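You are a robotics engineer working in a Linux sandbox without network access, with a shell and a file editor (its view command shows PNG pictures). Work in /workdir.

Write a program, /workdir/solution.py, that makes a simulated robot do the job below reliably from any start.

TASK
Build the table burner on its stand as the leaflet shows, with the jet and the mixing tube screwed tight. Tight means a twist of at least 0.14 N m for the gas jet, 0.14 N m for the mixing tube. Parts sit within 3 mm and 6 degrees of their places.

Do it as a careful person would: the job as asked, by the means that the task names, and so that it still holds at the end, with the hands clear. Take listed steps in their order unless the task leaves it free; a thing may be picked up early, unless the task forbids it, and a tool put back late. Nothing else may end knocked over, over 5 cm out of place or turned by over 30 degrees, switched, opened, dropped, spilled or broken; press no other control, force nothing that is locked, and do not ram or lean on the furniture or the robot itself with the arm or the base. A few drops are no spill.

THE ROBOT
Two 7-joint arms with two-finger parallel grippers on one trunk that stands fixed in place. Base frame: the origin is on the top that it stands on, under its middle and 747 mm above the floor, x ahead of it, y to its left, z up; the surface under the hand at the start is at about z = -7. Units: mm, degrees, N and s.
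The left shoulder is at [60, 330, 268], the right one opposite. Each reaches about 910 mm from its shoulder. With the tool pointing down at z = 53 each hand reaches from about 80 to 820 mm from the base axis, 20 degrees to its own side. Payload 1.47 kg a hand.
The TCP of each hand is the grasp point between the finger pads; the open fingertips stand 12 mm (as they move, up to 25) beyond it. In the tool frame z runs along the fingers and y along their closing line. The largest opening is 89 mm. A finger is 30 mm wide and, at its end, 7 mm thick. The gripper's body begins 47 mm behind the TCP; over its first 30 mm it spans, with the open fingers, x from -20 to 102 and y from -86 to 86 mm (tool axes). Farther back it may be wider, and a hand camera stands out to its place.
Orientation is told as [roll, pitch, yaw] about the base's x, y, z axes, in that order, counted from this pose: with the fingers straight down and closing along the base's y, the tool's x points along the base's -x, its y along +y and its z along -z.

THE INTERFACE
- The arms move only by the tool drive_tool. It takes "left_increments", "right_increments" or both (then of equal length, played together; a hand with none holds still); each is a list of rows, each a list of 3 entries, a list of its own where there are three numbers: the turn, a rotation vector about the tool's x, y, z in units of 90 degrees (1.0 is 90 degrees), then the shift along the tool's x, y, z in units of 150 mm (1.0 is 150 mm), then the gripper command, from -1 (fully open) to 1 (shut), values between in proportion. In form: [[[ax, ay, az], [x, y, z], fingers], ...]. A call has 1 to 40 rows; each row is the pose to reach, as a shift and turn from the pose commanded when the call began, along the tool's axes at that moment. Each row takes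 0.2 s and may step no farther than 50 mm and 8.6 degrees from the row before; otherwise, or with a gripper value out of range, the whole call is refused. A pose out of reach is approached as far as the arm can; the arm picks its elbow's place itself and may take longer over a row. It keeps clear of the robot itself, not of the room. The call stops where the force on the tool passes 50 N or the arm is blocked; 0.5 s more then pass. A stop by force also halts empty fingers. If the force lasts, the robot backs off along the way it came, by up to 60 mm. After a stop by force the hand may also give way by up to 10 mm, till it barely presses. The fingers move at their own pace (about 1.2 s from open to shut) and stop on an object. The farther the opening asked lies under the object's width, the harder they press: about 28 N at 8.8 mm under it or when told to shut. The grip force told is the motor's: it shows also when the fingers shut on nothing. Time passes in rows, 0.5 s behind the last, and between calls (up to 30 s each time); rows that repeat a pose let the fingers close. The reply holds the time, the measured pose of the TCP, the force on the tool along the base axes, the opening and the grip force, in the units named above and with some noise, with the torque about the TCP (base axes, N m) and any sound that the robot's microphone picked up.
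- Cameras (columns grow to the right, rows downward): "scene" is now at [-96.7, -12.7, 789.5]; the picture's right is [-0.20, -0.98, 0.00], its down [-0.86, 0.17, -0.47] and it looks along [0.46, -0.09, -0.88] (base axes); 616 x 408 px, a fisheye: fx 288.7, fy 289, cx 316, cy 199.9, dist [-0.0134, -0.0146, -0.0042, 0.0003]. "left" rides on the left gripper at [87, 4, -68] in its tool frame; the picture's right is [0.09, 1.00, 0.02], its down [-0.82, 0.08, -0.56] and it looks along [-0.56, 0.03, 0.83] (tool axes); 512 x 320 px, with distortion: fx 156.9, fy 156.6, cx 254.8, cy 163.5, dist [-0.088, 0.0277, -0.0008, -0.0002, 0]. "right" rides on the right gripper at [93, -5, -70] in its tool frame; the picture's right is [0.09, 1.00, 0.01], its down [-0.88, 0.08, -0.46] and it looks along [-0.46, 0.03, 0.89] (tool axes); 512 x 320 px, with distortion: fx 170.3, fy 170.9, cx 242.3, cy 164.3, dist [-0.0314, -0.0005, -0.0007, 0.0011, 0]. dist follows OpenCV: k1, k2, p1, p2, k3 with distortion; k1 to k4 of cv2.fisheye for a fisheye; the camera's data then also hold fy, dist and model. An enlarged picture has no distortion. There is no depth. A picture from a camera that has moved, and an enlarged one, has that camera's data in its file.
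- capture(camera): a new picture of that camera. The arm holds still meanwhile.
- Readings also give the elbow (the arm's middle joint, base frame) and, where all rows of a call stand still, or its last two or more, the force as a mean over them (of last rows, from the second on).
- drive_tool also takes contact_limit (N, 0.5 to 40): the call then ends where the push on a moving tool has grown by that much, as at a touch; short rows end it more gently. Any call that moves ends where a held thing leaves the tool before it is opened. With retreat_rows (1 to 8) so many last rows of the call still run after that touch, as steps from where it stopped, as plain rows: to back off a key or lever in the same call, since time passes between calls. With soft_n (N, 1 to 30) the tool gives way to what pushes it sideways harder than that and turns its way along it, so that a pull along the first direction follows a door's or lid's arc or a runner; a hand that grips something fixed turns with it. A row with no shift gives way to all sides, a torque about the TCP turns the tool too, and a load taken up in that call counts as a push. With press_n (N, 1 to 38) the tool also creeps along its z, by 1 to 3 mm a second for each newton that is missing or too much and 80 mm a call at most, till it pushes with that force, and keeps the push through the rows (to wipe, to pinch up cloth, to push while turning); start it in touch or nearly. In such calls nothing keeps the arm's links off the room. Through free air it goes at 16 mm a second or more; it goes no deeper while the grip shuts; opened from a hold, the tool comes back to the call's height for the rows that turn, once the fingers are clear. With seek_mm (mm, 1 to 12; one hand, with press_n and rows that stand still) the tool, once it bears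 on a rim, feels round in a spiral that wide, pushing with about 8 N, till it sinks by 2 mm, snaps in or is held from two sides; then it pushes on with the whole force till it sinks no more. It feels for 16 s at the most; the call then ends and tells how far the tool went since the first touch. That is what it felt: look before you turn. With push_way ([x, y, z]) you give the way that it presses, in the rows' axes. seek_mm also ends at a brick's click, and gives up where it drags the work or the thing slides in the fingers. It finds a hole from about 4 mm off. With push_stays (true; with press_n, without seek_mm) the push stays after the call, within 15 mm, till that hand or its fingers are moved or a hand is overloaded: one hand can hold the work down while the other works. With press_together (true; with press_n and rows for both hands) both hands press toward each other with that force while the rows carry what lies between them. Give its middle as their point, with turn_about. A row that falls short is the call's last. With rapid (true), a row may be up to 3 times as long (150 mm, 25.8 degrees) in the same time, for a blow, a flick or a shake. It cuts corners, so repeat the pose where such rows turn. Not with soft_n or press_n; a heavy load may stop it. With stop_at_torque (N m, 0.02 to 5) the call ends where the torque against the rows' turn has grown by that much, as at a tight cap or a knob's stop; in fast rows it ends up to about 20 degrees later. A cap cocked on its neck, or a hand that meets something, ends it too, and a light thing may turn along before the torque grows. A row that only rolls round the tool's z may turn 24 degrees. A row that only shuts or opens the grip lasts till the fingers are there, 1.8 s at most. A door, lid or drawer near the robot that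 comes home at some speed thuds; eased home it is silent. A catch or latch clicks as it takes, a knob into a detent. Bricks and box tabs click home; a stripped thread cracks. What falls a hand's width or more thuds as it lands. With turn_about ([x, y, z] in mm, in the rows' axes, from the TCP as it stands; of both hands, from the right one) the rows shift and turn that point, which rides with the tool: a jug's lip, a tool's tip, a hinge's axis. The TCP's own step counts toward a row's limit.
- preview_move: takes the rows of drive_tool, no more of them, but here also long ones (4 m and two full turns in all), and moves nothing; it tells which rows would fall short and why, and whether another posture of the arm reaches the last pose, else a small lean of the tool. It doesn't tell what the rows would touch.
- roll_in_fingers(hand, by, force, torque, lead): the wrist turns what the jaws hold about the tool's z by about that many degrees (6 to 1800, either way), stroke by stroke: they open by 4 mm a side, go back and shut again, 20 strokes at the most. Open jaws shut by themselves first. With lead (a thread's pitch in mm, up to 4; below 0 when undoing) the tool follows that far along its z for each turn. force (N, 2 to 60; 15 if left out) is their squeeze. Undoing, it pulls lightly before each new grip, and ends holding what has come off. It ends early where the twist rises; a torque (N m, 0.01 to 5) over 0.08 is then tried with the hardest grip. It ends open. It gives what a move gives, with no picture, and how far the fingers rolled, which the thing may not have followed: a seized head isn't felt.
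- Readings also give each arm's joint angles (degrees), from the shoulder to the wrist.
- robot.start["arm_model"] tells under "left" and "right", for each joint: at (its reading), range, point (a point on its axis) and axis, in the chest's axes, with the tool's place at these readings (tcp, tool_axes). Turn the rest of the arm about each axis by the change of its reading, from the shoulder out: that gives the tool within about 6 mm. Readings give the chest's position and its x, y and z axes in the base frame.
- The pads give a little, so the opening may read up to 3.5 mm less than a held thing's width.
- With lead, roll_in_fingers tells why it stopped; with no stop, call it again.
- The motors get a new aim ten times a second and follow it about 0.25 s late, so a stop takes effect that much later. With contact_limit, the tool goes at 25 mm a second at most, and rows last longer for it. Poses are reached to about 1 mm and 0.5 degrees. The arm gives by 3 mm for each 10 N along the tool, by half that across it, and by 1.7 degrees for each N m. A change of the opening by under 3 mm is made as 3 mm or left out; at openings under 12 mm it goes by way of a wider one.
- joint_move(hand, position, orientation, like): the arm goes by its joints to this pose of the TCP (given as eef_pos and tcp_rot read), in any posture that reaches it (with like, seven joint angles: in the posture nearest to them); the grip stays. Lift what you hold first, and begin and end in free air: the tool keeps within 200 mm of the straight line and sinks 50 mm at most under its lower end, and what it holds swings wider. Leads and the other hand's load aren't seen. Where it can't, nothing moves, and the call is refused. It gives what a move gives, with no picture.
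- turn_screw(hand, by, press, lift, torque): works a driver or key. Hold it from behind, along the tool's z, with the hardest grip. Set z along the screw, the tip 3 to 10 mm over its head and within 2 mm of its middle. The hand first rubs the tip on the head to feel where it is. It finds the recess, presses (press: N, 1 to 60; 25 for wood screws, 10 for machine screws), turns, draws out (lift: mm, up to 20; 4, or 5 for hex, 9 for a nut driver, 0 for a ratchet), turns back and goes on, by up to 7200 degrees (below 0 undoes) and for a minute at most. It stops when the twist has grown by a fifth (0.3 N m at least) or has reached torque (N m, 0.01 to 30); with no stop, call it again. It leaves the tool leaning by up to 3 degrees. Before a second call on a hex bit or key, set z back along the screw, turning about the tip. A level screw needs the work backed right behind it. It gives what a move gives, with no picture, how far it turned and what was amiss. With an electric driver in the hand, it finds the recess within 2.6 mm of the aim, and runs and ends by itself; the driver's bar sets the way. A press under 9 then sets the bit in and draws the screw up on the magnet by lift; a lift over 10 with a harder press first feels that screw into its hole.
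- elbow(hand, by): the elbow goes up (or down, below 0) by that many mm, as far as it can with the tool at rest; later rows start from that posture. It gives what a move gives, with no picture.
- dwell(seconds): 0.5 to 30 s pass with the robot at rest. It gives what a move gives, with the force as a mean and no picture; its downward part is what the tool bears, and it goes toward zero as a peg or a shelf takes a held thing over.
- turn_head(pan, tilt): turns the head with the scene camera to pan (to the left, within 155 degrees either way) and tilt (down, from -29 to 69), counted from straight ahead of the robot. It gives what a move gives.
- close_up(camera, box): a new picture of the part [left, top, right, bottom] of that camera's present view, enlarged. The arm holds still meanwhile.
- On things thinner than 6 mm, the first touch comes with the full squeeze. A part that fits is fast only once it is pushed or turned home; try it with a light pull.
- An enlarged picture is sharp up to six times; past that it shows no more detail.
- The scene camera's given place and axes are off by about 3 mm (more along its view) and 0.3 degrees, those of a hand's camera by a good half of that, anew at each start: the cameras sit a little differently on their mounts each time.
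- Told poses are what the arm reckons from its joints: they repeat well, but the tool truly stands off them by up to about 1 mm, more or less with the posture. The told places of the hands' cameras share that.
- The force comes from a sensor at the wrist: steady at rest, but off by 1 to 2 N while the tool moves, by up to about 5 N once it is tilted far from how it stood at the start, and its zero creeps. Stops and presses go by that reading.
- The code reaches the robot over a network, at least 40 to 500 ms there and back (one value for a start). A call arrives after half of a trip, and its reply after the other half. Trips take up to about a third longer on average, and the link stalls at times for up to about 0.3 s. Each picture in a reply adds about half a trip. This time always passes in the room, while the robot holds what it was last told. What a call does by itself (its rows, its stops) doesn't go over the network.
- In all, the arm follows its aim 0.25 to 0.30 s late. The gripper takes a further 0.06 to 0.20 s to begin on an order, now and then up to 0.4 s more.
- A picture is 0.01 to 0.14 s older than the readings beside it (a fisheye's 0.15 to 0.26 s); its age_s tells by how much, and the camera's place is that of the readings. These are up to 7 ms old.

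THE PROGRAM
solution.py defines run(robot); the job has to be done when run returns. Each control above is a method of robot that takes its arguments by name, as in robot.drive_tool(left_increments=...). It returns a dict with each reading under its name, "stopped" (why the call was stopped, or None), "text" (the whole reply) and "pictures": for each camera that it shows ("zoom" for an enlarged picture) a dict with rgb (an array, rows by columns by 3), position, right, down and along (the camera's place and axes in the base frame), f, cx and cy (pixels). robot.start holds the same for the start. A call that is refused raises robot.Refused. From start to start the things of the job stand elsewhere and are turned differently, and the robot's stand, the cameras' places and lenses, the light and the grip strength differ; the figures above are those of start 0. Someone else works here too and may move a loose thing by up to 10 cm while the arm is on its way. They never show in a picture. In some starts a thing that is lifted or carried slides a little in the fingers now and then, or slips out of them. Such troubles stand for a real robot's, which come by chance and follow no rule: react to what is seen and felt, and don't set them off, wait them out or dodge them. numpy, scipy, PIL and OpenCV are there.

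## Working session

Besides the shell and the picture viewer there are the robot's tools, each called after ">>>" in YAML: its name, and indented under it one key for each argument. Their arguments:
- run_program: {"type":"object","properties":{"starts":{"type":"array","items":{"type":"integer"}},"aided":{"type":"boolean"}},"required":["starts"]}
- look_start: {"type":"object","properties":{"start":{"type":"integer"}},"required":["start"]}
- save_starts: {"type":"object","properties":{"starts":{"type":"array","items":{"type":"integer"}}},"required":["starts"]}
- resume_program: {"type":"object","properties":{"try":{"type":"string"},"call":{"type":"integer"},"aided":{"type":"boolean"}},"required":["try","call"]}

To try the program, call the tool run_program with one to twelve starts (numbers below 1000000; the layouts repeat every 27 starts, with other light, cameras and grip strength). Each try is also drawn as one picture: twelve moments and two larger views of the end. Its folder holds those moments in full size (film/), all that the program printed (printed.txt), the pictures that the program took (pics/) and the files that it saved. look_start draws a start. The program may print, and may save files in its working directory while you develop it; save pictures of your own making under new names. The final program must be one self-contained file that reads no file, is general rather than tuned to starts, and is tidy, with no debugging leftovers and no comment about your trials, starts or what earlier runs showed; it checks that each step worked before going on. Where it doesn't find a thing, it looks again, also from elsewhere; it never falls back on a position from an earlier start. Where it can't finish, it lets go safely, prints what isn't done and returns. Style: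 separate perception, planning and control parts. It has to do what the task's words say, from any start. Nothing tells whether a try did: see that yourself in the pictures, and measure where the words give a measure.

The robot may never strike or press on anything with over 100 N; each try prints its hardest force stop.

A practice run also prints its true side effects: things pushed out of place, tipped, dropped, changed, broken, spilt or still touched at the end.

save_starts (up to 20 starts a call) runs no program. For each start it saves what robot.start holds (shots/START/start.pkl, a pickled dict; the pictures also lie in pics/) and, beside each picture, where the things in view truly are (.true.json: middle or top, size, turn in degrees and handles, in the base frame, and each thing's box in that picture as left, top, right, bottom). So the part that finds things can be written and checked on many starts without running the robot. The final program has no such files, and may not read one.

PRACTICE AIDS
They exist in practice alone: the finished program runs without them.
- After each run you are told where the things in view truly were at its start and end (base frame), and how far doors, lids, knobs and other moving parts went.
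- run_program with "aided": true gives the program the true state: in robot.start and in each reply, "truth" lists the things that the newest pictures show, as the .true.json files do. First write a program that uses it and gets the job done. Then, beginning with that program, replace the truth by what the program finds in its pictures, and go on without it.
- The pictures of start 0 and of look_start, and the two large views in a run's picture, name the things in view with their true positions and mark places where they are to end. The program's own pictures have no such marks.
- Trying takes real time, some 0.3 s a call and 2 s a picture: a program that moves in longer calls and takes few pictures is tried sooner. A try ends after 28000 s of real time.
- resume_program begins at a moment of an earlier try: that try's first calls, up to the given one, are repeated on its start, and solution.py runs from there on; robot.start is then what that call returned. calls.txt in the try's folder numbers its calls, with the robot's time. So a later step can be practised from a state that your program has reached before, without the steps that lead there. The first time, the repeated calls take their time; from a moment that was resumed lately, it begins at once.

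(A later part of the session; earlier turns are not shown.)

>>> run_program:
  starts: [97,103,102,104,106,107,108,109,110,111,112,113]
  aided: true

```text
start 97: the program ran to its end; ended at 928 s after 452 calls; force stops 0; side effects: none; picture: runs/022_start97/film.png
truly, at the start (base frame, mm): burner stand middle [260.0, -64.0, 19.0], turned 64.0 degrees; air shutter middle [368.0, 240.0, 13.0], turned -28.0 degrees; pierced gallery middle [320.0, 305.0, 21.0], turned -50.0 degrees; clay burner head middle [307.0, -234.0, 16.0], turned -143.0 degrees; tall mantle middle [427.0, -306.0, 19.0], turned -10.0 degrees; glass chimney middle [139.0, -161.0, 17.0], turned -130.0 degrees; gas jet middle [351.0, 119.0, 4.0], turned 118.0 degrees; mixing tube middle [482.0, 183.0, 10.0], turned 57.0 degrees; table burner leaflet middle [597.0, -49.0, 123.0], turned -93.0 degrees; table burner parts board middle [302.0, -315.0, 3.0], turned -91.0 degrees; table burner parts board middle [368.0, 256.0, 4.0], turned -91.0 degrees
truly, at the end (base frame, mm): burner stand middle [260.0, -64.0, 19.0], turned 64.0 degrees; air shutter middle [260.0, -64.0, 68.0], turned -46.0 degrees; pierced gallery middle [260.0, -64.0, 110.0], turned -73.0 degrees; clay burner head middle [261.0, -64.0, 130.0], turned -160.0 degrees; tall mantle middle [260.0, -64.0, 159.0], turned -8.0 degrees; glass chimney middle [261.0, -64.0, 163.0], turned -38.0 degrees; gas jet middle [260.0, -64.0, 46.0], turned -108.0 degrees; mixing tube middle [260.0, -64.0, 78.0], turned -135.0 degrees; table burner parts board middle [302.0, -315.0, 3.0], turned -91.0 degrees; table burner parts board middle [368.0, 256.0, 5.0], turned -91.0 degrees
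[513] Setback: TEST DROP of the pierced gallery at [331. 204. 167.].
[650] Setback: TEST DROP of the tall mantle at [ 425. -252.  117.].
[928] The burner is built.
real 1073 s, cpu 100 s, sim 928 s

start 103: the program ran to its end; ended at 752 s after 364 calls; force stops 0; side effects: none; picture: runs/022_start103/film.png
truly, at the start (base frame, mm): burner stand middle [234.0, -6.0, 27.0], turned 127.0 degrees; air shutter middle [325.0, 258.0, 20.0], turned 102.0 degrees; pierced gallery middle [405.0, 414.0, 29.0], turned 133.0 degrees; clay burner head middle [172.0, -187.0, 23.0], turned 16.0 degrees; tall mantle middle [206.0, -299.0, 37.0], turned -151.0 degrees; glass chimney middle [301.0, -216.0, 69.0], turned -26.0 degrees; gas jet middle [279.0, 212.0, 21.0], turned -108.0 degrees; mixing tube middle [294.0, 378.0, 22.0], turned 109.0 degrees; table burner leaflet middle [534.0, -68.0, 128.0], turned -93.0 degrees; table burner parts board middle [323.0, 312.0, 11.0], turned -91.0 degrees; table burner parts board middle [247.0, -268.0, 8.0], turned -85.0 degrees
truly, at the end (base frame, mm): burner stand middle [323.0, -34.0, 27.0], turned 129.0 degrees; air shutter middle [323.0, -34.0, 83.0], turned 103.0 degrees; pierced gallery middle [323.0, -34.0, 130.0], turned 93.0 degrees; clay burner head middle [323.0, -34.0, 153.0], turned 46.0 degrees; tall mantle middle [323.0, -35.0, 185.0], turned 177.0 degrees; glass chimney middle [323.0, -35.0, 189.0], turned -12.0 degrees; gas jet middle [323.0, -34.0, 58.0], turned 64.0 degrees; mixing tube middle [323.0, -34.0, 94.0], turned -166.0 degrees; table burner parts board middle [323.0, 312.0, 11.0], turned -91.0 degrees; table burner parts board middle [247.0, -268.0, 8.0], turned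 -85.0 degrees
[50] Setback: the left hand's camera has too few views of the stand.
[302] Setback: TEST DROP of the mixing tube at [262. 299. 103.].
[752] The burner is built.
real 925 s, cpu 112 s, sim 752 s

start 102: the program ran to its end; ended at 1641 s after 838 calls; force stops 0; side effects: none; picture: runs/022_start102/film.png
truly, at the start (base frame, mm): burner stand middle [297.0, -72.0, 25.0], turned -62.0 degrees; air shutter middle [334.0, 103.0, 8.0], turned -86.0 degrees; pierced gallery middle [363.0, 354.0, 27.0], turned -157.0 degrees; clay burner head middle [240.0, -294.0, 22.0], turned -4.0 degrees; tall mantle middle [305.0, -324.0, 36.0], turned -128.0 degrees; glass chimney middle [393.0, -221.0, 67.0], turned -1.0 degrees; gas jet middle [228.0, 155.0, 19.0], turned 141.0 degrees; mixing tube middle [373.0, 147.0, 9.0], turned -107.0 degrees; table burner leaflet middle [551.0, -39.0, 122.0], turned -88.0 degrees; table burner parts board middle [311.0, -298.0, 7.0], turned -91.0 degrees; table burner parts board middle [297.0, 270.0, 9.0], turned -82.0 degrees
truly, at the end (base frame, mm): burner stand middle [297.0, -72.0, 25.0], turned -62.0 degrees; air shutter middle [297.0, -71.0, 81.0], turned -92.0 degrees; pierced gallery middle [297.0, -72.0, 128.0], turned -180.0 degrees; clay burner head middle [297.0, -72.0, 151.0], turned -19.0 degrees; tall mantle middle [297.0, -73.0, 183.0], turned -35.0 degrees; glass chimney middle [297.0, -71.0, 187.0], turned -146.0 degrees; gas jet middle [297.0, -72.0, 55.0], turned 113.0 degrees; mixing tube middle [297.0, -72.0, 92.0], turned 92.0 degrees; table burner parts board middle [311.0, -298.0, 7.0], turned -91.0 degrees; table burner parts board middle [297.0, 270.0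, 9.0], turned -82.0 degrees
[109] Setback: TEST DROP of the gas jet at [269.  83. 102.].
[177] Setback: the right hand was stopped: stopped in row 24 (right hand): the held thing left the tool; the commanded pose is now the measured one.
[489] Setback: TEST DROP of the mixing tube at [253. 109.  86.].
[876] Setback: TEST DROP of the clay burner head at [ 262. -263.  156.].
[922] Setback: the clay burner head has moved.
[1102] Setback: TEST DROP of the tall mantle at [ 316. -281.  139.].
[1205] Setback: TEST DROP of the glass chimney at [ 374. -135.  312.].
[1269] Setback: the left hand was stopped: stopped in row 5 (left hand): the held thing left the tool; the commanded pose is now the measured one.
[1640] The burner is built.
real 1905 s, cpu 362 s, sim 1640 s

start 104: the program ran to its end; ended at 822 s after 361 calls; force stops 0; side effects: none; picture: runs/022_start104/film.png
truly, at the start (base frame, mm): burner stand middle [373.0, -86.0, 20.0], turned -32.0 degrees; air shutter middle [346.0, 63.0, 3.0], turned 41.0 degrees; pierced gallery middle [419.0, 138.0, 22.0], turned 39.0 degrees; clay burner head middle [277.0, -341.0, 17.0], turned 123.0 degrees; tall mantle middle [453.0, -378.0, 31.0], turned -24.0 degrees; glass chimney middle [389.0, -293.0, 62.0], turned 2.0 degrees; gas jet middle [285.0, 185.0, 14.0], turned 127.0 degrees; mixing tube middle [445.0, 195.0, 11.0], turned -35.0 degrees; table burner leaflet middle [644.0, -80.0, 115.0], turned -84.0 degrees; table burner parts board middle [322.0, 203.0, 4.0], turned -82.0 degrees; table burner parts board middle [382.0, -390.0, 2.0], turned -82.0 degrees
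truly, at the end (base frame, mm): burner stand middle [373.0, -86.0, 20.0], turned -32.0 degrees; air shutter middle [373.0, -86.0, 76.0], turned 67.0 degrees; pierced gallery middle [374.0, -86.0, 122.0], turned 29.0 degrees; clay burner head middle [374.0, -85.0, 145.0], turned 162.0 degrees; tall mantle middle [374.0, -85.0, 176.0], turned 96.0 degrees; glass chimney middle [373.0, -86.0, 181.0], turned 22.0 degrees; gas jet middle [373.0, -86.0, 51.0], turned -99.0 degrees; mixing tube middle [373.0, -86.0, 87.0], turned -22.0 degrees; table burner parts board middle [382.0, -390.0, 2.0], turned -82.0 degrees; table burner parts board middle [322.0, 203.0, 4.0], turned -82.0 degrees
[114] Setback: the right hand was stopped: stopped in row 5 (right hand): the held thing left the tool; the commanded pose is now the measured one.
[378] Setback: the left hand was stopped: stopped in row 5 (left hand): the held thing left the tool; the commanded pose is now the measured one.
[822] The burner is built.
real 948 s, cpu 77 s, sim 822 s

start 106: the program ran to its end; ended at 1960 s after 1017 calls; force stops 1, the hardest at 50 N; side effects: none; picture: runs/022_start106/film.png
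truly, at the start (base frame, mm): burner stand middle [251.0, 21.0, 20.0], turned -40.0 degrees; air shutter middle [207.0, 297.0, 15.0], turned 147.0 degrees; pierced gallery middle [238.0, 385.0, 22.0], turned 30.0 degrees; clay burner head middle [273.0, -222.0, 17.0], turned 29.0 degrees; tall mantle middle [288.0, -141.0, 30.0], turned 42.0 degrees; glass chimney middle [324.0, -205.0, 57.0], turned -88.0 degrees; gas jet middle [232.0, 208.0, 6.0], turned 34.0 degrees; mixing tube middle [374.0, 418.0, 7.0], turned 4.0 degrees; table burner leaflet middle [512.0, 80.0, 135.0], turned -87.0 degrees; table burner parts board middle [248.0, -212.0, 4.0], turned -88.0 degrees; table burner parts board middle [257.0, 357.0, 6.0], turned -88.0 degrees
truly, at the end (base frame, mm): burner stand middle [251.0, 21.0, 20.0], turned -40.0 degrees; air shutter middle [251.0, 21.0, 69.0], turned 175.0 degrees; pierced gallery middle [251.0, 21.0, 110.0], turned 21.0 degrees; clay burner head middle [252.0, 21.0, 130.0], turned -45.0 degrees; tall mantle middle [408.0, -140.0, 8.0], turned -160.0 degrees; glass chimney middle [324.0, -205.0, 57.0], turned -88.0 degrees; gas jet middle [251.0, 21.0, 47.0], turned 143.0 degrees; mixing tube middle [251.0, 21.0, 79.0], turned -95.0 degrees; table burner parts board middle [257.0, 357.0, 6.0], turned -88.0 degrees; table burner parts board middle [248.0, -212.0, 4.0], turned -88.0 degrees
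[588] Setback: TEST DROP of the clay burner head at [ 267. -103.  202.].
[658] Setback: the clay burner head does not keep still.
[730] Setback: the clay burner head does not keep still.
[991] Setback: the clay burner head will not stand.
[1077] Setback: the left arm was stopped: stopped (left hand): the force on the tool passed its limit at 50 N (the readings are from after the stop); the commanded pose is now the measured one.
[1234] Setback: neither arm can get at the tall mantle.
[1258] Setback: neither arm can get at the tall mantle.
[1282] Setback: neither arm can get at the tall mantle.
[1304] Setback: neither arm can get at the tall mantle.
[1327] Setback: neither arm can get at the tall mantle.
[1496] Setback: neither arm can get at the tall mantle.
[1642] Setback: neither arm can get at the tall mantle.
[1790] Setback: neither arm can get at the tall mantle.
[1949] Setback: neither arm can get at the tall mantle.
[1960] Not done: tall mantle, glass chimney.
real 2161 s, cpu 449 s, sim 1960 s

start 107: the program ran to its end; ended at 642 s after 325 calls; force stops 0; side effects: none; picture: runs/022_start107/film.png
truly, at the start (base frame, mm): burner stand middle [380.0, 42.0, 19.0], turned 45.0 degrees; air shutter middle [391.0, 186.0, 13.0], turned -104.0 degrees; pierced gallery middle [496.0, 281.0, 21.0], turned -53.0 degrees; clay burner head middle [257.0, -313.0, 16.0], turned -128.0 degrees; tall mantle middle [325.0, -344.0, 29.0], turned -114.0 degrees; glass chimney middle [314.0, -177.0, 59.0], turned -51.0 degrees; gas jet middle [321.0, 211.0, 13.0], turned -111.0 degrees; mixing tube middle [373.0, 293.0, 15.0], turned -167.0 degrees; table burner parts board middle [394.0, 266.0, 3.0], turned -94.0 degrees; table burner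 leaflet middle [609.0, -21.0, 127.0], turned -99.0 degrees; table burner parts board middle [295.0, -253.0, 1.0], turned -101.0 degrees
truly, at the end (base frame, mm): burner stand middle [380.0, 42.0, 19.0], turned 45.0 degrees; air shutter middle [380.0, 42.0, 72.0], turned -62.0 degrees; pierced gallery middle [381.0, 42.0, 117.0], turned -82.0 degrees; tall mantle middle [382.0, 42.0, 170.0], turned -22.0 degrees; glass chimney middle [381.0, 42.0, 174.0], turned -31.0 degrees; gas jet middle [380.0, 42.0, 48.0], turned -6.0 degrees; mixing tube middle [380.0, 42.0, 83.0], turned -153.0 degrees; table burner parts board middle [394.0, 266.0, 3.0], turned -94.0 degrees; table burner parts board middle [295.0, -253.0, 1.0], turned -101.0 degrees
[626] TEST bad aim [2.11 2.79]
[642] The burner is built.
real 838 s, cpu 93 s, sim 642 s

start 108: the program ran to its end; ended at 905 s after 405 calls; force stops 0; side effects: none; picture: runs/022_start108/film.png
truly, at the start (base frame, mm): burner stand middle [297.0, 18.0, 21.0], turned 103.0 degrees; air shutter middle [322.0, 223.0, 14.0], turned -93.0 degrees; pierced gallery middle [430.0, 190.0, 12.0], turned -142.0 degrees; clay burner head middle [285.0, -149.0, 18.0], turned -117.0 degrees; tall mantle middle [212.0, -274.0, 31.0], turned -31.0 degrees; glass chimney middle [344.0, -182.0, 62.0], turned -96.0 degrees; gas jet middle [324.0, 278.0, 15.0], turned 174.0 degrees; mixing tube middle [168.0, 278.0, 6.0], turned 32.0 degrees; table burner leaflet middle [577.0, -22.0, 136.0], turned -95.0 degrees; table burner parts board middle [263.0, -242.0, 3.0], turned -91.0 degrees; table burner parts board middle [360.0, 313.0, 5.0], turned -120.0 degrees
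truly, at the end (base frame, mm): burner stand middle [298.0, 18.0, 21.0], turned 103.0 degrees; air shutter middle [297.0, 18.0, 76.0], turned -150.0 degrees; pierced gallery middle [298.0, 18.0, 123.0], turned -141.0 degrees; clay burner head middle [298.0, 18.0, 146.0], turned -93.0 degrees; tall mantle middle [298.0, 18.0, 178.0], turned 7.0 degrees; glass chimney middle [298.0, 19.0, 182.0], turned -76.0 degrees; gas jet middle [298.0, 18.0, 51.0], turned -127.0 degrees; mixing tube middle [298.0, 18.0, 88.0], turned -150.0 degrees; table burner parts board middle [360.0, 313.0, 5.0], turned -120.0 degrees; table burner parts board middle [263.0, -242.0, 3.0], turned -91.0 degrees
[517] Setback: TEST DROP of the pierced gallery at [412. 134. 143.].
[620] Setback: TEST DROP of the clay burner head at [ 292. -100.  199.].
[905] The burner is built.
real 1040 s, cpu 92 s, sim 905 s

start 109: the program ran to its end; ended at 900 s after 458 calls; force stops 0; side effects: none; picture: runs/022_start109/film.png
truly, at the start (base frame, mm): burner stand middle [287.0, -107.0, 23.0], turned -163.0 degrees; air shutter middle [346.0, 78.0, 7.0], turned 0.0 degrees; pierced gallery middle [430.0, 346.0, 18.0], turned 73.0 degrees; clay burner head middle [348.0, -447.0, 20.0], turned 2.0 degrees; tall mantle middle [319.0, -373.0, 33.0], turned 175.0 degrees; glass chimney middle [407.0, -292.0, 64.0], turned 97.0 degrees; gas jet middle [273.0, 133.0, 17.0], turned -64.0 degrees; mixing tube middle [435.0, 261.0, 17.0], turned 52.0 degrees; table burner parts board middle [338.0, 219.0, 8.0], turned -90.0 degrees; table burner leaflet middle [608.0, -93.0, 127.0], turned -93.0 degrees; table burner parts board middle [334.0, -357.0, 5.0], turned -74.0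 degrees
truly, at the end (base frame, mm): burner stand middle [287.0, -107.0, 23.0], turned -163.0 degrees; air shutter middle [287.0, -107.0, 77.0], turned 6.0 degrees; pierced gallery middle [288.0, -107.0, 123.0], turned -132.0 degrees; clay burner head middle [288.0, -107.0, 145.0], turned 91.0 degrees; tall mantle middle [288.0, -107.0, 176.0], turned -106.0 degrees; glass chimney middle [288.0, -107.0, 180.0], turned 167.0 degrees; gas jet middle [287.0, -107.0, 53.0], turned 149.0 degrees; mixing tube middle [287.0, -107.0, 88.0], turned 97.0 degrees; table burner parts board middle [334.0, -357.0, 5.0], turned -74.0 degrees; table burner parts board middle [338.0, 219.0, 8.0], turned -90.0 degrees
[107] Setback: the right hand was stopped: stopped in row 6 (right hand): the held thing left the tool; the commanded pose is now the measured one.
[158] Setback: TEST DROP of the gas jet at [299. -42. 109.].
[645] Setback: TEST DROP of the clay burner head at [ 349. -448.  167.].
[788] TEST bad aim [ 3.5  -0.07]
[797] Setback: TEST does not go in.
[900] The burner is built.
real 1098 s, cpu 126 s, sim 900 s

start 110: the program ran to its end; ended at 620 s after 326 calls; force stops 0; side effects: none; picture: runs/022_start110/film.png
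truly, at the start (base frame, mm): burner stand middle [277.0, -6.0, 19.0], turned -58.0 degrees; air shutter middle [232.0, 170.0, 13.0], turned -32.0 degrees; pierced gallery middle [273.0, 276.0, 21.0], turned -148.0 degrees; clay burner head middle [368.0, -276.0, 16.0], turned -160.0 degrees; tall mantle middle [272.0, -250.0, 29.0], turned -13.0 degrees; glass chimney middle [398.0, -353.0, 59.0], turned 43.0 degrees; gas jet middle [316.0, 190.0, 13.0], turned 34.0 degrees; mixing tube middle [371.0, 314.0, 15.0], turned -79.0 degrees; table burner leaflet middle [566.0, -83.0, 132.0], turned -93.0 degrees; table burner parts board middle [281.0, 262.0, 3.0], turned -89.0 degrees; table burner parts board middle [312.0, -331.0, 1.0], turned -78.0 degrees
truly, at the end (base frame, mm): burner stand middle [276.0, -6.0, 19.0], turned -58.0 degrees; air shutter middle [277.0, -6.0, 73.0], turned -128.0 degrees; pierced gallery middle [276.0, -6.0, 119.0], turned -147.0 degrees; clay burner head middle [276.0, -7.0, 141.0], turned -119.0 degrees; tall mantle middle [275.0, -7.0, 172.0], turned 37.0 degrees; glass chimney middle [275.0, -7.0, 176.0], turned 83.0 degrees; gas jet middle [276.0, -6.0, 49.0], turned 132.0 degrees; mixing tube middle [276.0, -6.0, 84.0], turned 52.0 degrees; table burner parts board middle [312.0, -331.0, 1.0], turned -78.0 degrees; table burner parts board middle [281.0, 262.0, 3.0], turned -89.0 degrees
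[393] Setback: the air shutter has moved.
[606] TEST bad aim [0.64 3.44]
[620] The burner is built.
real 813 s, cpu 75 s, sim 620 s

start 111: the program ran to its end; ended at 781 s after 410 calls; force stops 0; side effects: none; picture: runs/022_start111/film.png
truly, at the start (base frame, mm): burner stand middle [372.0, -128.0, 25.0], turned -34.0 degrees; air shutter middle [286.0, 189.0, 19.0], turned -83.0 degrees; pierced gallery middle [382.0, 287.0, 27.0], turned 40.0 degrees; clay burner head middle [336.0, -381.0, 22.0], turned -95.0 degrees; tall mantle middle [278.0, -441.0, 35.0], turned -177.0 degrees; glass chimney middle [441.0, -408.0, 65.0], turned 39.0 degrees; gas jet middle [264.0, 101.0, 9.0], turned -171.0 degrees; mixing tube middle [361.0, 122.0, 19.0], turned -155.0 degrees; table burner leaflet middle [591.0, -21.0, 134.0], turned -77.0 degrees; table burner parts board middle [303.0, 220.0, 10.0], turned -96.0 degrees; table burner parts board middle [363.0, -354.0, 8.0], turned -86.0 degrees
truly, at the end (base frame, mm): burner stand middle [372.0, -128.0, 25.0], turned -34.0 degrees; air shutter middle [372.0, -128.0, 78.0], turned -86.0 degrees; pierced gallery middle [373.0, -128.0, 122.0], turned -31.0 degrees; clay burner head middle [373.0, -128.0, 144.0], turned -54.0 degrees; tall mantle middle [373.0, -128.0, 174.0], turned -84.0 degrees; glass chimney middle [373.0, -127.0, 178.0], turned 78.0 degrees; gas jet middle [372.0, -128.0, 54.0], turned 155.0 degrees; mixing tube middle [372.0, -128.0, 89.0], turned 3.0 degrees; table burner parts board middle [363.0, -354.0, 8.0], turned -86.0 degrees; table burner parts board middle [303.0, 220.0, 10.0], turned -96.0 degrees
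[104] Setback: TEST DROP of the gas jet at [350. -46.  98.].
[536] Setback: TEST DROP of the pierced gallery at [436. 163. 135.].
[567] Setback: the pierced gallery has moved.
[757] TEST bad aim [ 3.12 -1.58]
[781] The burner is built.
real 945 s, cpu 98 s, sim 781 s

start 112: the program ran to its end; ended at 765 s after 403 calls; force stops 0; side effects: none; picture: runs/022_start112/film.png
truly, at the start (base frame, mm): burner stand middle [265.0, -71.0, 25.0], turned 141.0 degrees; air shutter middle [273.0, 108.0, 10.0], turned 126.0 degrees; pierced gallery middle [264.0, 251.0, 27.0], turned -136.0 degrees; clay burner head middle [257.0, -309.0, 22.0], turned 81.0 degrees; tall mantle middle [272.0, -269.0, 35.0], turned -101.0 degrees; glass chimney middle [368.0, -303.0, 63.0], turned -20.0 degrees; gas jet middle [199.0, 102.0, 10.0], turned 38.0 degrees; mixing tube middle [338.0, 157.0, 20.0], turned -128.0 degrees; table burner leaflet middle [528.0, -74.0, 133.0], turned -88.0 degrees; table burner parts board middle [303.0, -328.0, 9.0], turned -80.0 degrees; table burner parts board middle [251.0, 259.0, 11.0], turned -92.0 degrees
truly, at the end (base frame, mm): burner stand middle [265.0, -71.0, 25.0], turned 141.0 degrees; air shutter middle [265.0, -72.0, 76.0], turned 36.0 degrees; pierced gallery middle [265.0, -71.0, 119.0], turned 106.0 degrees; clay burner head middle [265.0, -72.0, 139.0], turned 92.0 degrees; tall mantle middle [266.0, -72.0, 168.0], turned -60.0 degrees; glass chimney middle [266.0, -72.0, 172.0], turned 40.0 degrees; gas jet middle [265.0, -71.0, 53.0], turned 169.0 degrees; mixing tube middle [265.0, -71.0, 86.0], turned 126.0 degrees; table burner parts board middle [303.0, -328.0, 9.0], turned -80.0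 degrees; table burner parts board middle [251.0, 259.0, 11.0], turned -92.0 degrees
[449] Setback: TEST DROP of the pierced gallery at [294.  80. 183.].
[702] Setback: the right hand was stopped: stopped in row 6 (right hand): the held thing left the tool; the commanded pose is now the measured one.
[765] The burner is built.
real 991 s, cpu 115 s, sim 765 s

start 113: the program ran to its end; ended at 967 s after 493 calls; force stops 0; side effects: none; picture: runs/022_start113/film.png
truly, at the start (base frame, mm): burner stand middle [306.0, -38.0, 27.0], turned 164.0 degrees; air shutter middle [293.0, 68.0, 10.0], turned -159.0 degrees; pierced gallery middle [328.0, 285.0, 29.0], turned -101.0 degrees; clay burner head middle [385.0, -280.0, 13.0], turned -152.0 degrees; tall mantle middle [282.0, -354.0, 37.0], turned 65.0 degrees; glass chimney middle [371.0, -438.0, 68.0], turned -67.0 degrees; gas jet middle [275.0, 157.0, 21.0], turned -164.0 degrees; mixing tube middle [178.0, 171.0, 18.0], turned -178.0 degrees; table burner leaflet middle [569.0, -71.0, 136.0], turned -89.0 degrees; table burner parts board middle [294.0, 194.0, 11.0], turned -85.0 degrees; table burner parts board middle [293.0, -400.0, 9.0], turned -71.0 degrees
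truly, at the end (base frame, mm): burner stand middle [306.0, -38.0, 27.0], turned 164.0 degrees; air shutter middle [305.0, -38.0, 81.0], turned -9.0 degrees; pierced gallery middle [306.0, -38.0, 127.0], turned -129.0 degrees; clay burner head middle [306.0, -38.0, 149.0], turned -102.0 degrees; tall mantle middle [306.0, -38.0, 180.0], turned 76.0 degrees; glass chimney middle [306.0, -38.0, 184.0], turned 23.0 degrees; gas jet middle [306.0, -38.0, 57.0], turned -160.0 degrees; mixing tube middle [306.0, -38.0, 92.0], turned 81.0 degrees; table burner parts board middle [293.0, -400.0, 9.0], turned -71.0 degrees; table burner parts board middle [294.0, 194.0, 11.0], turned -85.0 degrees
[244] Setback: TEST DROP of the mixing tube at [285.  79. 136.].
[313] Setback: the left hand was stopped: stopped in row 18 (left hand): the held thing left the tool; the commanded pose is now the measured one.
[588] Setback: TEST DROP of the air shutter at [310.  15. 211.].
[764] Setback: TEST DROP of the pierced gallery at [346. 142. 182.].
[967] The burner is built.
real 1159 s, cpu 143 s, sim 967 s
```

```bash
cd /workdir/runs && awk -F'[][]' '$2>=586 && $2<=1000' 022_start106/log.txt | grep -v "PREVIEW\|  \. \|ANY\|CARRIED\|SWING\|review\|inspect_seat" | cut -c1-165 | head -90
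```

```text
[ 588]   T clay burner head [205.0, -133.0, 17.0] tilt 180
[ 588]   T tall mantle [411.0, -140.0, 8.0] tilt 102
[ 588] P Setback: TEST DROP of the clay burner head at [ 267. -103.  202.].
[ 589]   T tall mantle [408.0, -140.0, 8.0] tilt 100
[ 596]  FIND tall mantle [ 411.88 -162.04    7.75] az 105 tilt 89.0 0.31 2.4s
[ 596]  FIND clay burner head [ 202.55 -131.61    5.13] az -10 tilt 0.0 0.60 0.4s
[ 607]  FIND tall mantle [ 411.88 -162.04    7.75] az 105 tilt 89.0 0.34 1.9s
[ 615]  LOC62 inspect clay burner head score 0.62 foot [ 201.72 -132.33    5.34] d [-1.35 -0.73  0.2 ] az -180 tilt 2.4 dang 2.5
[ 615]  GRASPS clay burner head 80 5.9s left cost 39.1 w 20.5 slant 168 lean 12 camup -0.2 fit False [6.37 0.   3.9 ]
[ 627]  LOC63 inspect clay burner head score 0.79 foot [ 204.74 -134.05   31.03] d [ 2.26 -1.51 -2.68] az 67 tilt 179.1 dang 0.9
[ 627]  GRASPS clay burner head 60 2.8s left cost 33.4 w 20.5 slant 117 lean 63 camup 0.9 fit False [ 5.56  0.   13.06]
[ 637]  LOC64 inspect clay burner head score 0.86 foot [ 206.37 -130.77   32.04] d [1.41 2.92 1.01] az -130 tilt 178.9 dang 1.1
[ 637]  GRASPS clay burner head 88 2.6s left cost 39.5 w 20.5 slant 168 lean 12 camup -0.2 fit False [6.37 0.   3.9 ]
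[ 648]  LOC65 inspect clay burner head score 0.78 foot [ 204.61 -134.21   31.26] d [-1.55 -3.06 -0.78] az 73 tilt 179.0 dang 1.0
[ 648]  GRASPS clay burner head 60 2.8s left cost 33.4 w 20.5 slant 117 lean 63 camup 0.9 fit False [ 5.56  0.   13.06]
[ 658]  LOC66 inspect clay burner head score 0.86 foot [ 206.55 -130.71   32.33] d [1.71 3.11 1.08] az -131 tilt 178.9 dang 1.1
[ 658] P Setback: the clay burner head does not keep still.
[ 671]  FIND tall mantle [ 411.88 -162.04    7.75] az 105 tilt 89.0 0.34 1.8s
[ 671]  FIND clay burner head [ 204.39 -132.39   29.35] az -161 tilt 180.0 0.65 1.4s
[ 681]  FIND tall mantle [ 411.88 -162.04    7.75] az 105 tilt 89.0 0.34 1.9s
[ 689]  LOC70 inspect clay burner head score 0.79 foot [ 202.2  -132.36   33.58] d [-1.97 -0.    4.23] az -9 tilt 179.0 dang 1.1
[ 689]  GRASPS clay burner head 80 5.7s left cost 39.1 w 20.5 slant 168 lean 12 camup -0.2 fit False [6.37 0.   3.9 ]
[ 700]  LOC71 inspect clay burner head score 0.77 foot [ 204.64 -133.92   30.78] d [ 2.3  -1.32 -2.8 ] az 70 tilt 179.0 dang 1.0
[ 700]  GRASPS clay burner head 60 2.8s left cost 33.1 w 20.5 slant 117 lean 63 camup 0.9 fit False [ 5.56  0.   13.06]
[ 710]  LOC72 inspect clay burner head score 0.85 foot [ 206.13 -130.92   32.23] d [1.27 2.59 1.46] az -126 tilt 178.8 dang 1.2
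[ 710]  GRASPS clay burner head 82 2.6s left cost 39.5 w 20.5 slant 168 lean 12 camup -0.2 fit False [6.37 0.   3.9 ]
[ 720]  LOC73 inspect clay burner head score 0.80 foot [ 204.73 -134.14   31.11] d [-1.2  -2.78 -1.12] az 78 tilt 178.9 dang 1.1
[ 720]  GRASPS clay burner head 60 2.8s left cost 32.9 w 20.5 slant 117 lean 63 camup 0.9 fit False [ 5.56  0.   13.06]
[ 730]  LOC74 inspect clay burner head score 0.85 foot [ 206.21 -130.87   32.1 ] d [1.28 2.84 0.99] az -127 tilt 178.8 dang 1.2
[ 730] P Setback: the clay burner head does not keep still.
[ 743]  FIND tall mantle [ 411.88 -162.04    7.75] az 105 tilt 89.0 0.36 1.8s
[ 743]  FIND clay burner head [ 202.51 -131.66    5.13] az 0 tilt 0.1 0.61 0.3s
[ 753]  FIND tall mantle [ 411.88 -162.04    7.75] az 105 tilt 89.0 0.35 1.9s
[ 762]  LOC78 inspect clay burner head score 0.66 foot [ 202.19 -132.23    4.31] d [-0.93 -0.52 -0.83] az 175 tilt 2.8 dang 2.9
[ 804]  LOC79 inspect clay burner head score 0.35 foot [ 214.73 -140.53  -10.62] d [ -2.48 -16.66 -17.55] az 69 tilt 95.2 dang 19.1
[ 804]  GRASPS clay burner head 75 6.2s left cost 39.0 w 20.5 slant 168 lean 12 camup -0.2 fit False [6.37 0.   3.9 ]
[ 816]  LOC80 inspect clay burner head score 0.81 foot [ 204.67 -134.06   30.99] d [ 1.12 -1.02 -1.52] az 74 tilt 179.0 dang 1.0
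[ 819]  LOC81 inspect clay burner head score 0.72 foot [ 204.49 -133.62   29.99] d [-0.15  0.43 -1.  ] az 67 tilt 179.0 dang 1.0
[ 826]   T clay burner head [205.0, -132.0, 68.0] tilt 180
[ 826]   T clay burner head [205.0, -132.0, 67.0] tilt 180
[ 833]   T clay burner head [422.0, 43.0, 272.0] tilt 178
[ 833]   T clay burner head [422.0, 43.0, 273.0] tilt 178
[ 835]   T clay burner head [438.0, 102.0, 320.0] tilt 178
[ 842]   T clay burner head [373.0, 400.0, 167.0] tilt 180
[ 844]   T clay burner head [370.0, 404.0, 162.0] tilt 180
[ 846]   T clay burner head [370.0, 403.0, 163.0] tilt 180
[ 849]   T clay burner head [449.0, 403.0, 52.0] tilt 179
[ 850]  LOC82 <genexpr> clay burner head score 0.70 foot [448.94 403.4   63.74] d [-0.52 -1.57 -0.72] az -116 tilt 178.8 dang 0.8
[ 850]  INHAND [5.12 0.22 5.17] [11.37  0.15 56.16]
[ 853]   T clay burner head [450.0, 406.0, 14.0] tilt 179
[ 856]   T clay burner head [450.0, 406.0, 8.0] tilt 180
[ 860]  GRASPS clay burner head 64 2.1s left cost 31.5 w 20.5 slant 117 lean 63 camup 0.9 fit False [ 5.56  0.   13.06]
[ 871]  LOC83 inspect clay burner head score 0.84 foot [450.87 406.79  21.23] d [0.66 1.   1.32] az -125 tilt 179.1 dang 0.9
[ 874]  LOC84 inspect clay burner head score 0.80 foot [450.88 406.95  20.71] d [-0.03  0.12 -0.52] az -127 tilt 178.8 dang 1.2
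[ 879]   T clay burner head [451.0, 405.0, 8.0] tilt 180
[ 881]   T clay burner head [452.0, 406.0, 58.0] tilt 180
[ 882]   T clay burner head [450.0, 403.0, 52.0] tilt 180
[ 882]  LOC85 <genexpr> clay burner head score 0.68 foot [450.63 402.82  63.68] d [ 0.38 -1.27 -0.82] az -144 tilt 179.2 dang 0.8
[ 882]  INHAND [6.46 0.26 4.88] [11.15 -0.44 56.2 ]
[ 886]   T clay burner head [450.0, 406.0, 13.0] tilt 179
[ 889]   T clay burner head [450.0, 405.0, 8.0] tilt 180
[ 892]  GRASPS clay burner head 63 2.0s left cost 30.9 w 20.5 slant 117 lean 63 camup 0.9 fit False [ 5.56  0.   13.06]
[ 904]  LOC86 inspect clay burner head score 0.85 foot [450.47 406.01  21.11] d [0.4  0.66 1.06] az -127 tilt 179.0 dang 1.0
[ 907]  LOC87 inspect clay burner head score 0.80 foot [450.88 405.9   20.85] d [ 0.36 -0.18 -0.26] az -127 tilt 178.6 dang 1.4
[ 912]   T clay burner head [451.0, 404.0, 8.0] tilt 180
[ 914]   T clay burner head [450.0, 405.0, 58.0] tilt 180
[ 915]   T clay burner head [450.0, 404.0, 53.0] tilt 180
[ 915]  LOC88 <genexpr> clay burner head score 0.68 foot [450.52 403.72  64.35] d [ 0.25 -1.56 -0.81] az -133 tilt 179.3 dang 0.7
[ 915]  INHAND [5.26 0.43 4.66] [11.28 -0.06 56.18]
[ 919]   T clay burner head [450.0, 405.0, 13.0] tilt 179
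[ 922]   T clay burner head [450.0, 405.0, 8.0] tilt 179
[ 923]   T clay burner head [450.0, 405.0, 8.0] tilt 180
[ 925]  GRASPS clay burner head 63 2.1s left cost 30.6 w 20.5 slant 117 lean 63 camup 0.9 fit False [ 5.56  0.   13.06]
[ 937]  LOC89 inspect clay burner head score 0.84 foot [451.02 406.44  21.42] d [0.23 1.21 1.32] az -125 tilt 179.0 dang 1.0
[ 940]  LOC90 inspect clay burner head score 0.81 foot [451.01 406.16  20.84] d [-0.06 -0.31 -0.57] az -130 tilt 178.7 dang 1.3
[ 945]   T clay burner head [451.0, 405.0, 8.0] tilt 180
[ 947]   T clay burner head [450.0, 405.0, 58.0] tilt 180
[ 948]   T clay burner head [450.0, 404.0, 52.0] tilt 180
[ 948]  LOC91 <genexpr> clay burner head score 0.70 foot [449.95 403.87  63.47] d [-0.47 -1.07 -1.07] az -128 tilt 179.3 dang 0.7
[ 948]  INHAND [5.16 0.02 5.49] [11.03  0.28 56.23]
[ 952]   T clay burner head [450.0, 405.0, 13.0] tilt 179
[ 954]   T clay burner head [450.0, 405.0, 8.0] tilt 180
[ 958]  GRASPS clay burner head 63 2.0s left cost 32.9 w 20.5 slant 117 lean 63 camup 0.9 fit False [ 5.56  0.   13.06]
[ 970]  LOC92 inspect clay burner head score 0.84 foot [451.13 406.38  21.2 ] d [0.6  1.12 1.49] az -126 tilt 179.0 dang 1.0
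[ 972]  LOC93 inspect clay burner head score 0.79 foot [451.   406.13  20.63] d [-0.16 -0.29 -0.57] az -128 tilt 178.8 dang 1.2
[ 978]   T clay burner head [451.0, 405.0, 8.0] tilt 180
[ 980]   T clay burner head [451.0, 405.0, 58.0] tilt 180
[ 982]   T clay burner head [449.0, 404.0, 52.0] tilt 180
[ 982]  LOC94 <genexpr> clay burner head score 0.70 foot [449.01 403.67  63.64] d [-0.58 -1.02 -0.59] az -139 tilt 179.4 dang 0.6
[ 982]  INHAND [5.64 0.18 4.99] [11.44 -0.2  56.15]
```

```bash
cd /workdir/runs && awk -F'[][]' '$2>=1020 && $2<=1090' 022_start106/log.txt | grep -v "ANY\|review\|inspect_seat" | cut -c1-185 | head -70; grep "T tall\|FIND tall\|inspect tall" 022_start106/log.txt | head -8 | cut -c1-150
```

```text
[1028]   . joint l  [454.7, 437.5, 82.9] [27.6, -13.9, -159.9] F [-0.5, 0.4, 0.0] w 32.0 0.0 q [-63  17  36 127  19  57 -16] dq 3
[1030]   . joint l  [508.3, 458.3, 168.1] [0.1, 63.1, 140.2] F [0.3, 1.4, -0.7] w 32.0 0.1 q [-122   51   89  145   30   22 -108] dq 2
[1032]   . joint l  [388.2, 458.2, 57.7] [0.5, 63.1, 140.4] F [0.5, 1.3, -0.5] w 32.0 0.0 q [-134   53   73  157   28   24 -130] dq 3
[1033]  LOC99 inspect clay burner head score 0.82 foot [448.51 405.84  22.27] d [-1.36 -1.23 -0.97] az 100 tilt 179.7 dang 0.3
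[1036]   . drive l  [414.6, 433.8, 38.9] [-0.4, 62.8, 139.9] F [0.5, 1.7, -0.5] w 32.0 0.0 
[1036]  LOC100 inspect clay burner head score 0.84 foot [448.71 405.43  22.58] d [ 0.2  -0.46  0.32] az 108 tilt 179.9 dang 0.1
[1039]   . drive l {'contact_limit': 4} [437.7, 415.0, 23.8] [0.5, 63.1, 140.1] F [0.4, 1.3, -0.6] w 32.0 0.1 
[1041]   . drive l  [437.6, 414.8, 23.7] [0.5, 63.1, 140.2] F [0.3, 1.6, -0.4] w 20.5 21.5 
[1043]   . drive l  [437.3, 414.4, 72.9] [-0.2, 63.4, 139.7] F [0.4, 1.5, -1.0] w 20.5 21.4 
[1043]   T clay burner head [450.0, 404.0, 58.0] tilt 179
[1043]   T clay burner head [450.0, 404.0, 57.0] tilt 179
[1049]   . drive l  [351.0, 369.2, 230.1] [8.0, 21.2, 106.1] F [-0.3, 0.6, -0.1] w 20.5 21.4 
[1049]   T clay burner head [349.0, 367.0, 208.0] tilt 138
[1049]  SWING-LOADED [-51. 100.  82.   6. -56. -38.  61.] dist 1
[1049]   REFUSED joint_move it found no way there; nothing moved
[1056]   . drive l  [370.9, 358.2, 48.3] [14.8, -33.6, -111.1] F [0.0, 0.8, -0.4] w 20.5 21.7 
[1056]   T clay burner head [370.0, 341.0, 35.0] tilt 83
[1059]   . drive l  [395.1, 458.3, 70.7] [-0.2, -26.8, -39.6] F [-0.3, 1.5, -0.3] w 20.5 21.7 
[1059]   T clay burner head [407.0, 449.0, 55.0] tilt 90
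[1059]  SWING-LOADED [-86.  18.  85.   2. -18. -10.  13.] dist 1
[1059]   REFUSED joint_move it found no way there; nothing moved
[1063]   . drive l  [515.0, 458.6, 180.7] [-0.2, -27.1, -39.5] F [-0.4, 0.9, -0.4] w 20.5 21.3 
[1063]   T clay burner head [527.0, 449.0, 165.0] tilt 90
[1063]  CARRIED [-1. -0.  1. -0.  1.  0. -1.]
[1069]   . drive l  [419.1, 485.8, 79.7] [-15.3, -0.2, 175.8] F [-0.6, 0.7, -0.1] w 20.5 21.5 
[1069]   T clay burner head [413.0, 492.0, 59.0] tilt 115
[1074]   . drive l  [398.0, 438.5, 71.2] [-0.1, -26.8, 60.4] F [-0.4, 0.7, -0.4] w 20.5 20.9 
[1074]   T clay burner head [406.0, 452.0, 55.0] tilt 90
[1074]  SWING-LOADED [-129.   22.  130.   -1.   -9.    9.    5.] dist 1
[1077]   . joint l  [375.9, 431.0, 25.1] [0.1, -26.8, 76.3] F [-4.1, 0.2, 6.8] w 20.5 21.6 q [-92   5  81 158 -75  30 -46] dq 82 stops so far: 1, the hardest at 50 N | stopped (left han
[1077]   T clay burner head [380.0, 446.0, 9.0] tilt 90
[1077] P Setback: the left arm was stopped: stopped (left hand): the force on the tool passed its limit at 50 N (the readings are from after the stop); the commanded pose is now the mea
[1080]   . drive l  [375.8, 431.1, 75.2] [-0.1, -26.7, 76.3] F [-0.3, 0.9, -0.1] w 20.5 22.2  stops so far: 1, the hardest at 50 N
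[1080]   T clay burner head [380.0, 446.0, 59.0] tilt 90
[1088]   . drive l  [324.1, 486.6, 321.3] [2.0, 0.5, 95.3] F [-0.1, 0.1, -0.3] w 20.5 21.8  stops so far: 1, the hardest at 50 N
[1088]   T clay burner head [323.0, 493.0, 300.0] tilt 117
[1088]  SWING-LOADED [-71.  18.  46.   2.  32. -11. -36.] dist 0
[1090]   . joint l  [324.4, 486.7, 321.8] [1.9, 0.5, 95.3] F [-0.3, 0.6, 0.1] w 20.5 20.9 q [ 33 -49 -41 128 -29  94 -82] dq 2 stops so far: 1, the hardest at 50 N
[1090]   T clay burner head [323.0, 493.0, 301.0] tilt 117
[1090]  CARRIED [-2.  1.  1.  0.  1. -1. -1.]
[1090]  FIND tall mantle [ 411.88 -162.04    7.75] az 105 tilt 89.0 0.33 1.8s
[   6]  FIND tall mantle [ 294.3  -136.88    4.45] az 158 tilt 0.1 0.77 0.4s
[  74]  FIND tall mantle [ 287.13 -141.18    5.13] az 26 tilt 0.1 0.76 0.5s
[ 588]   T tall mantle [411.0, -140.0, 8.0] tilt 102
[ 589]   T tall mantle [408.0, -140.0, 8.0] tilt 100
[ 596]  FIND tall mantle [ 411.88 -162.04    7.75] az 105 tilt 89.0 0.31 2.4s
[ 607]  FIND tall mantle [ 411.88 -162.04    7.75] az 105 tilt 89.0 0.34 1.9s
[ 671]  FIND tall mantle [ 411.88 -162.04    7.75] az 105 tilt 89.0 0.34 1.8s
[ 681]  FIND tall mantle [ 411.88 -162.04    7.75] az 105 tilt 89.0 0.34 1.9s
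```

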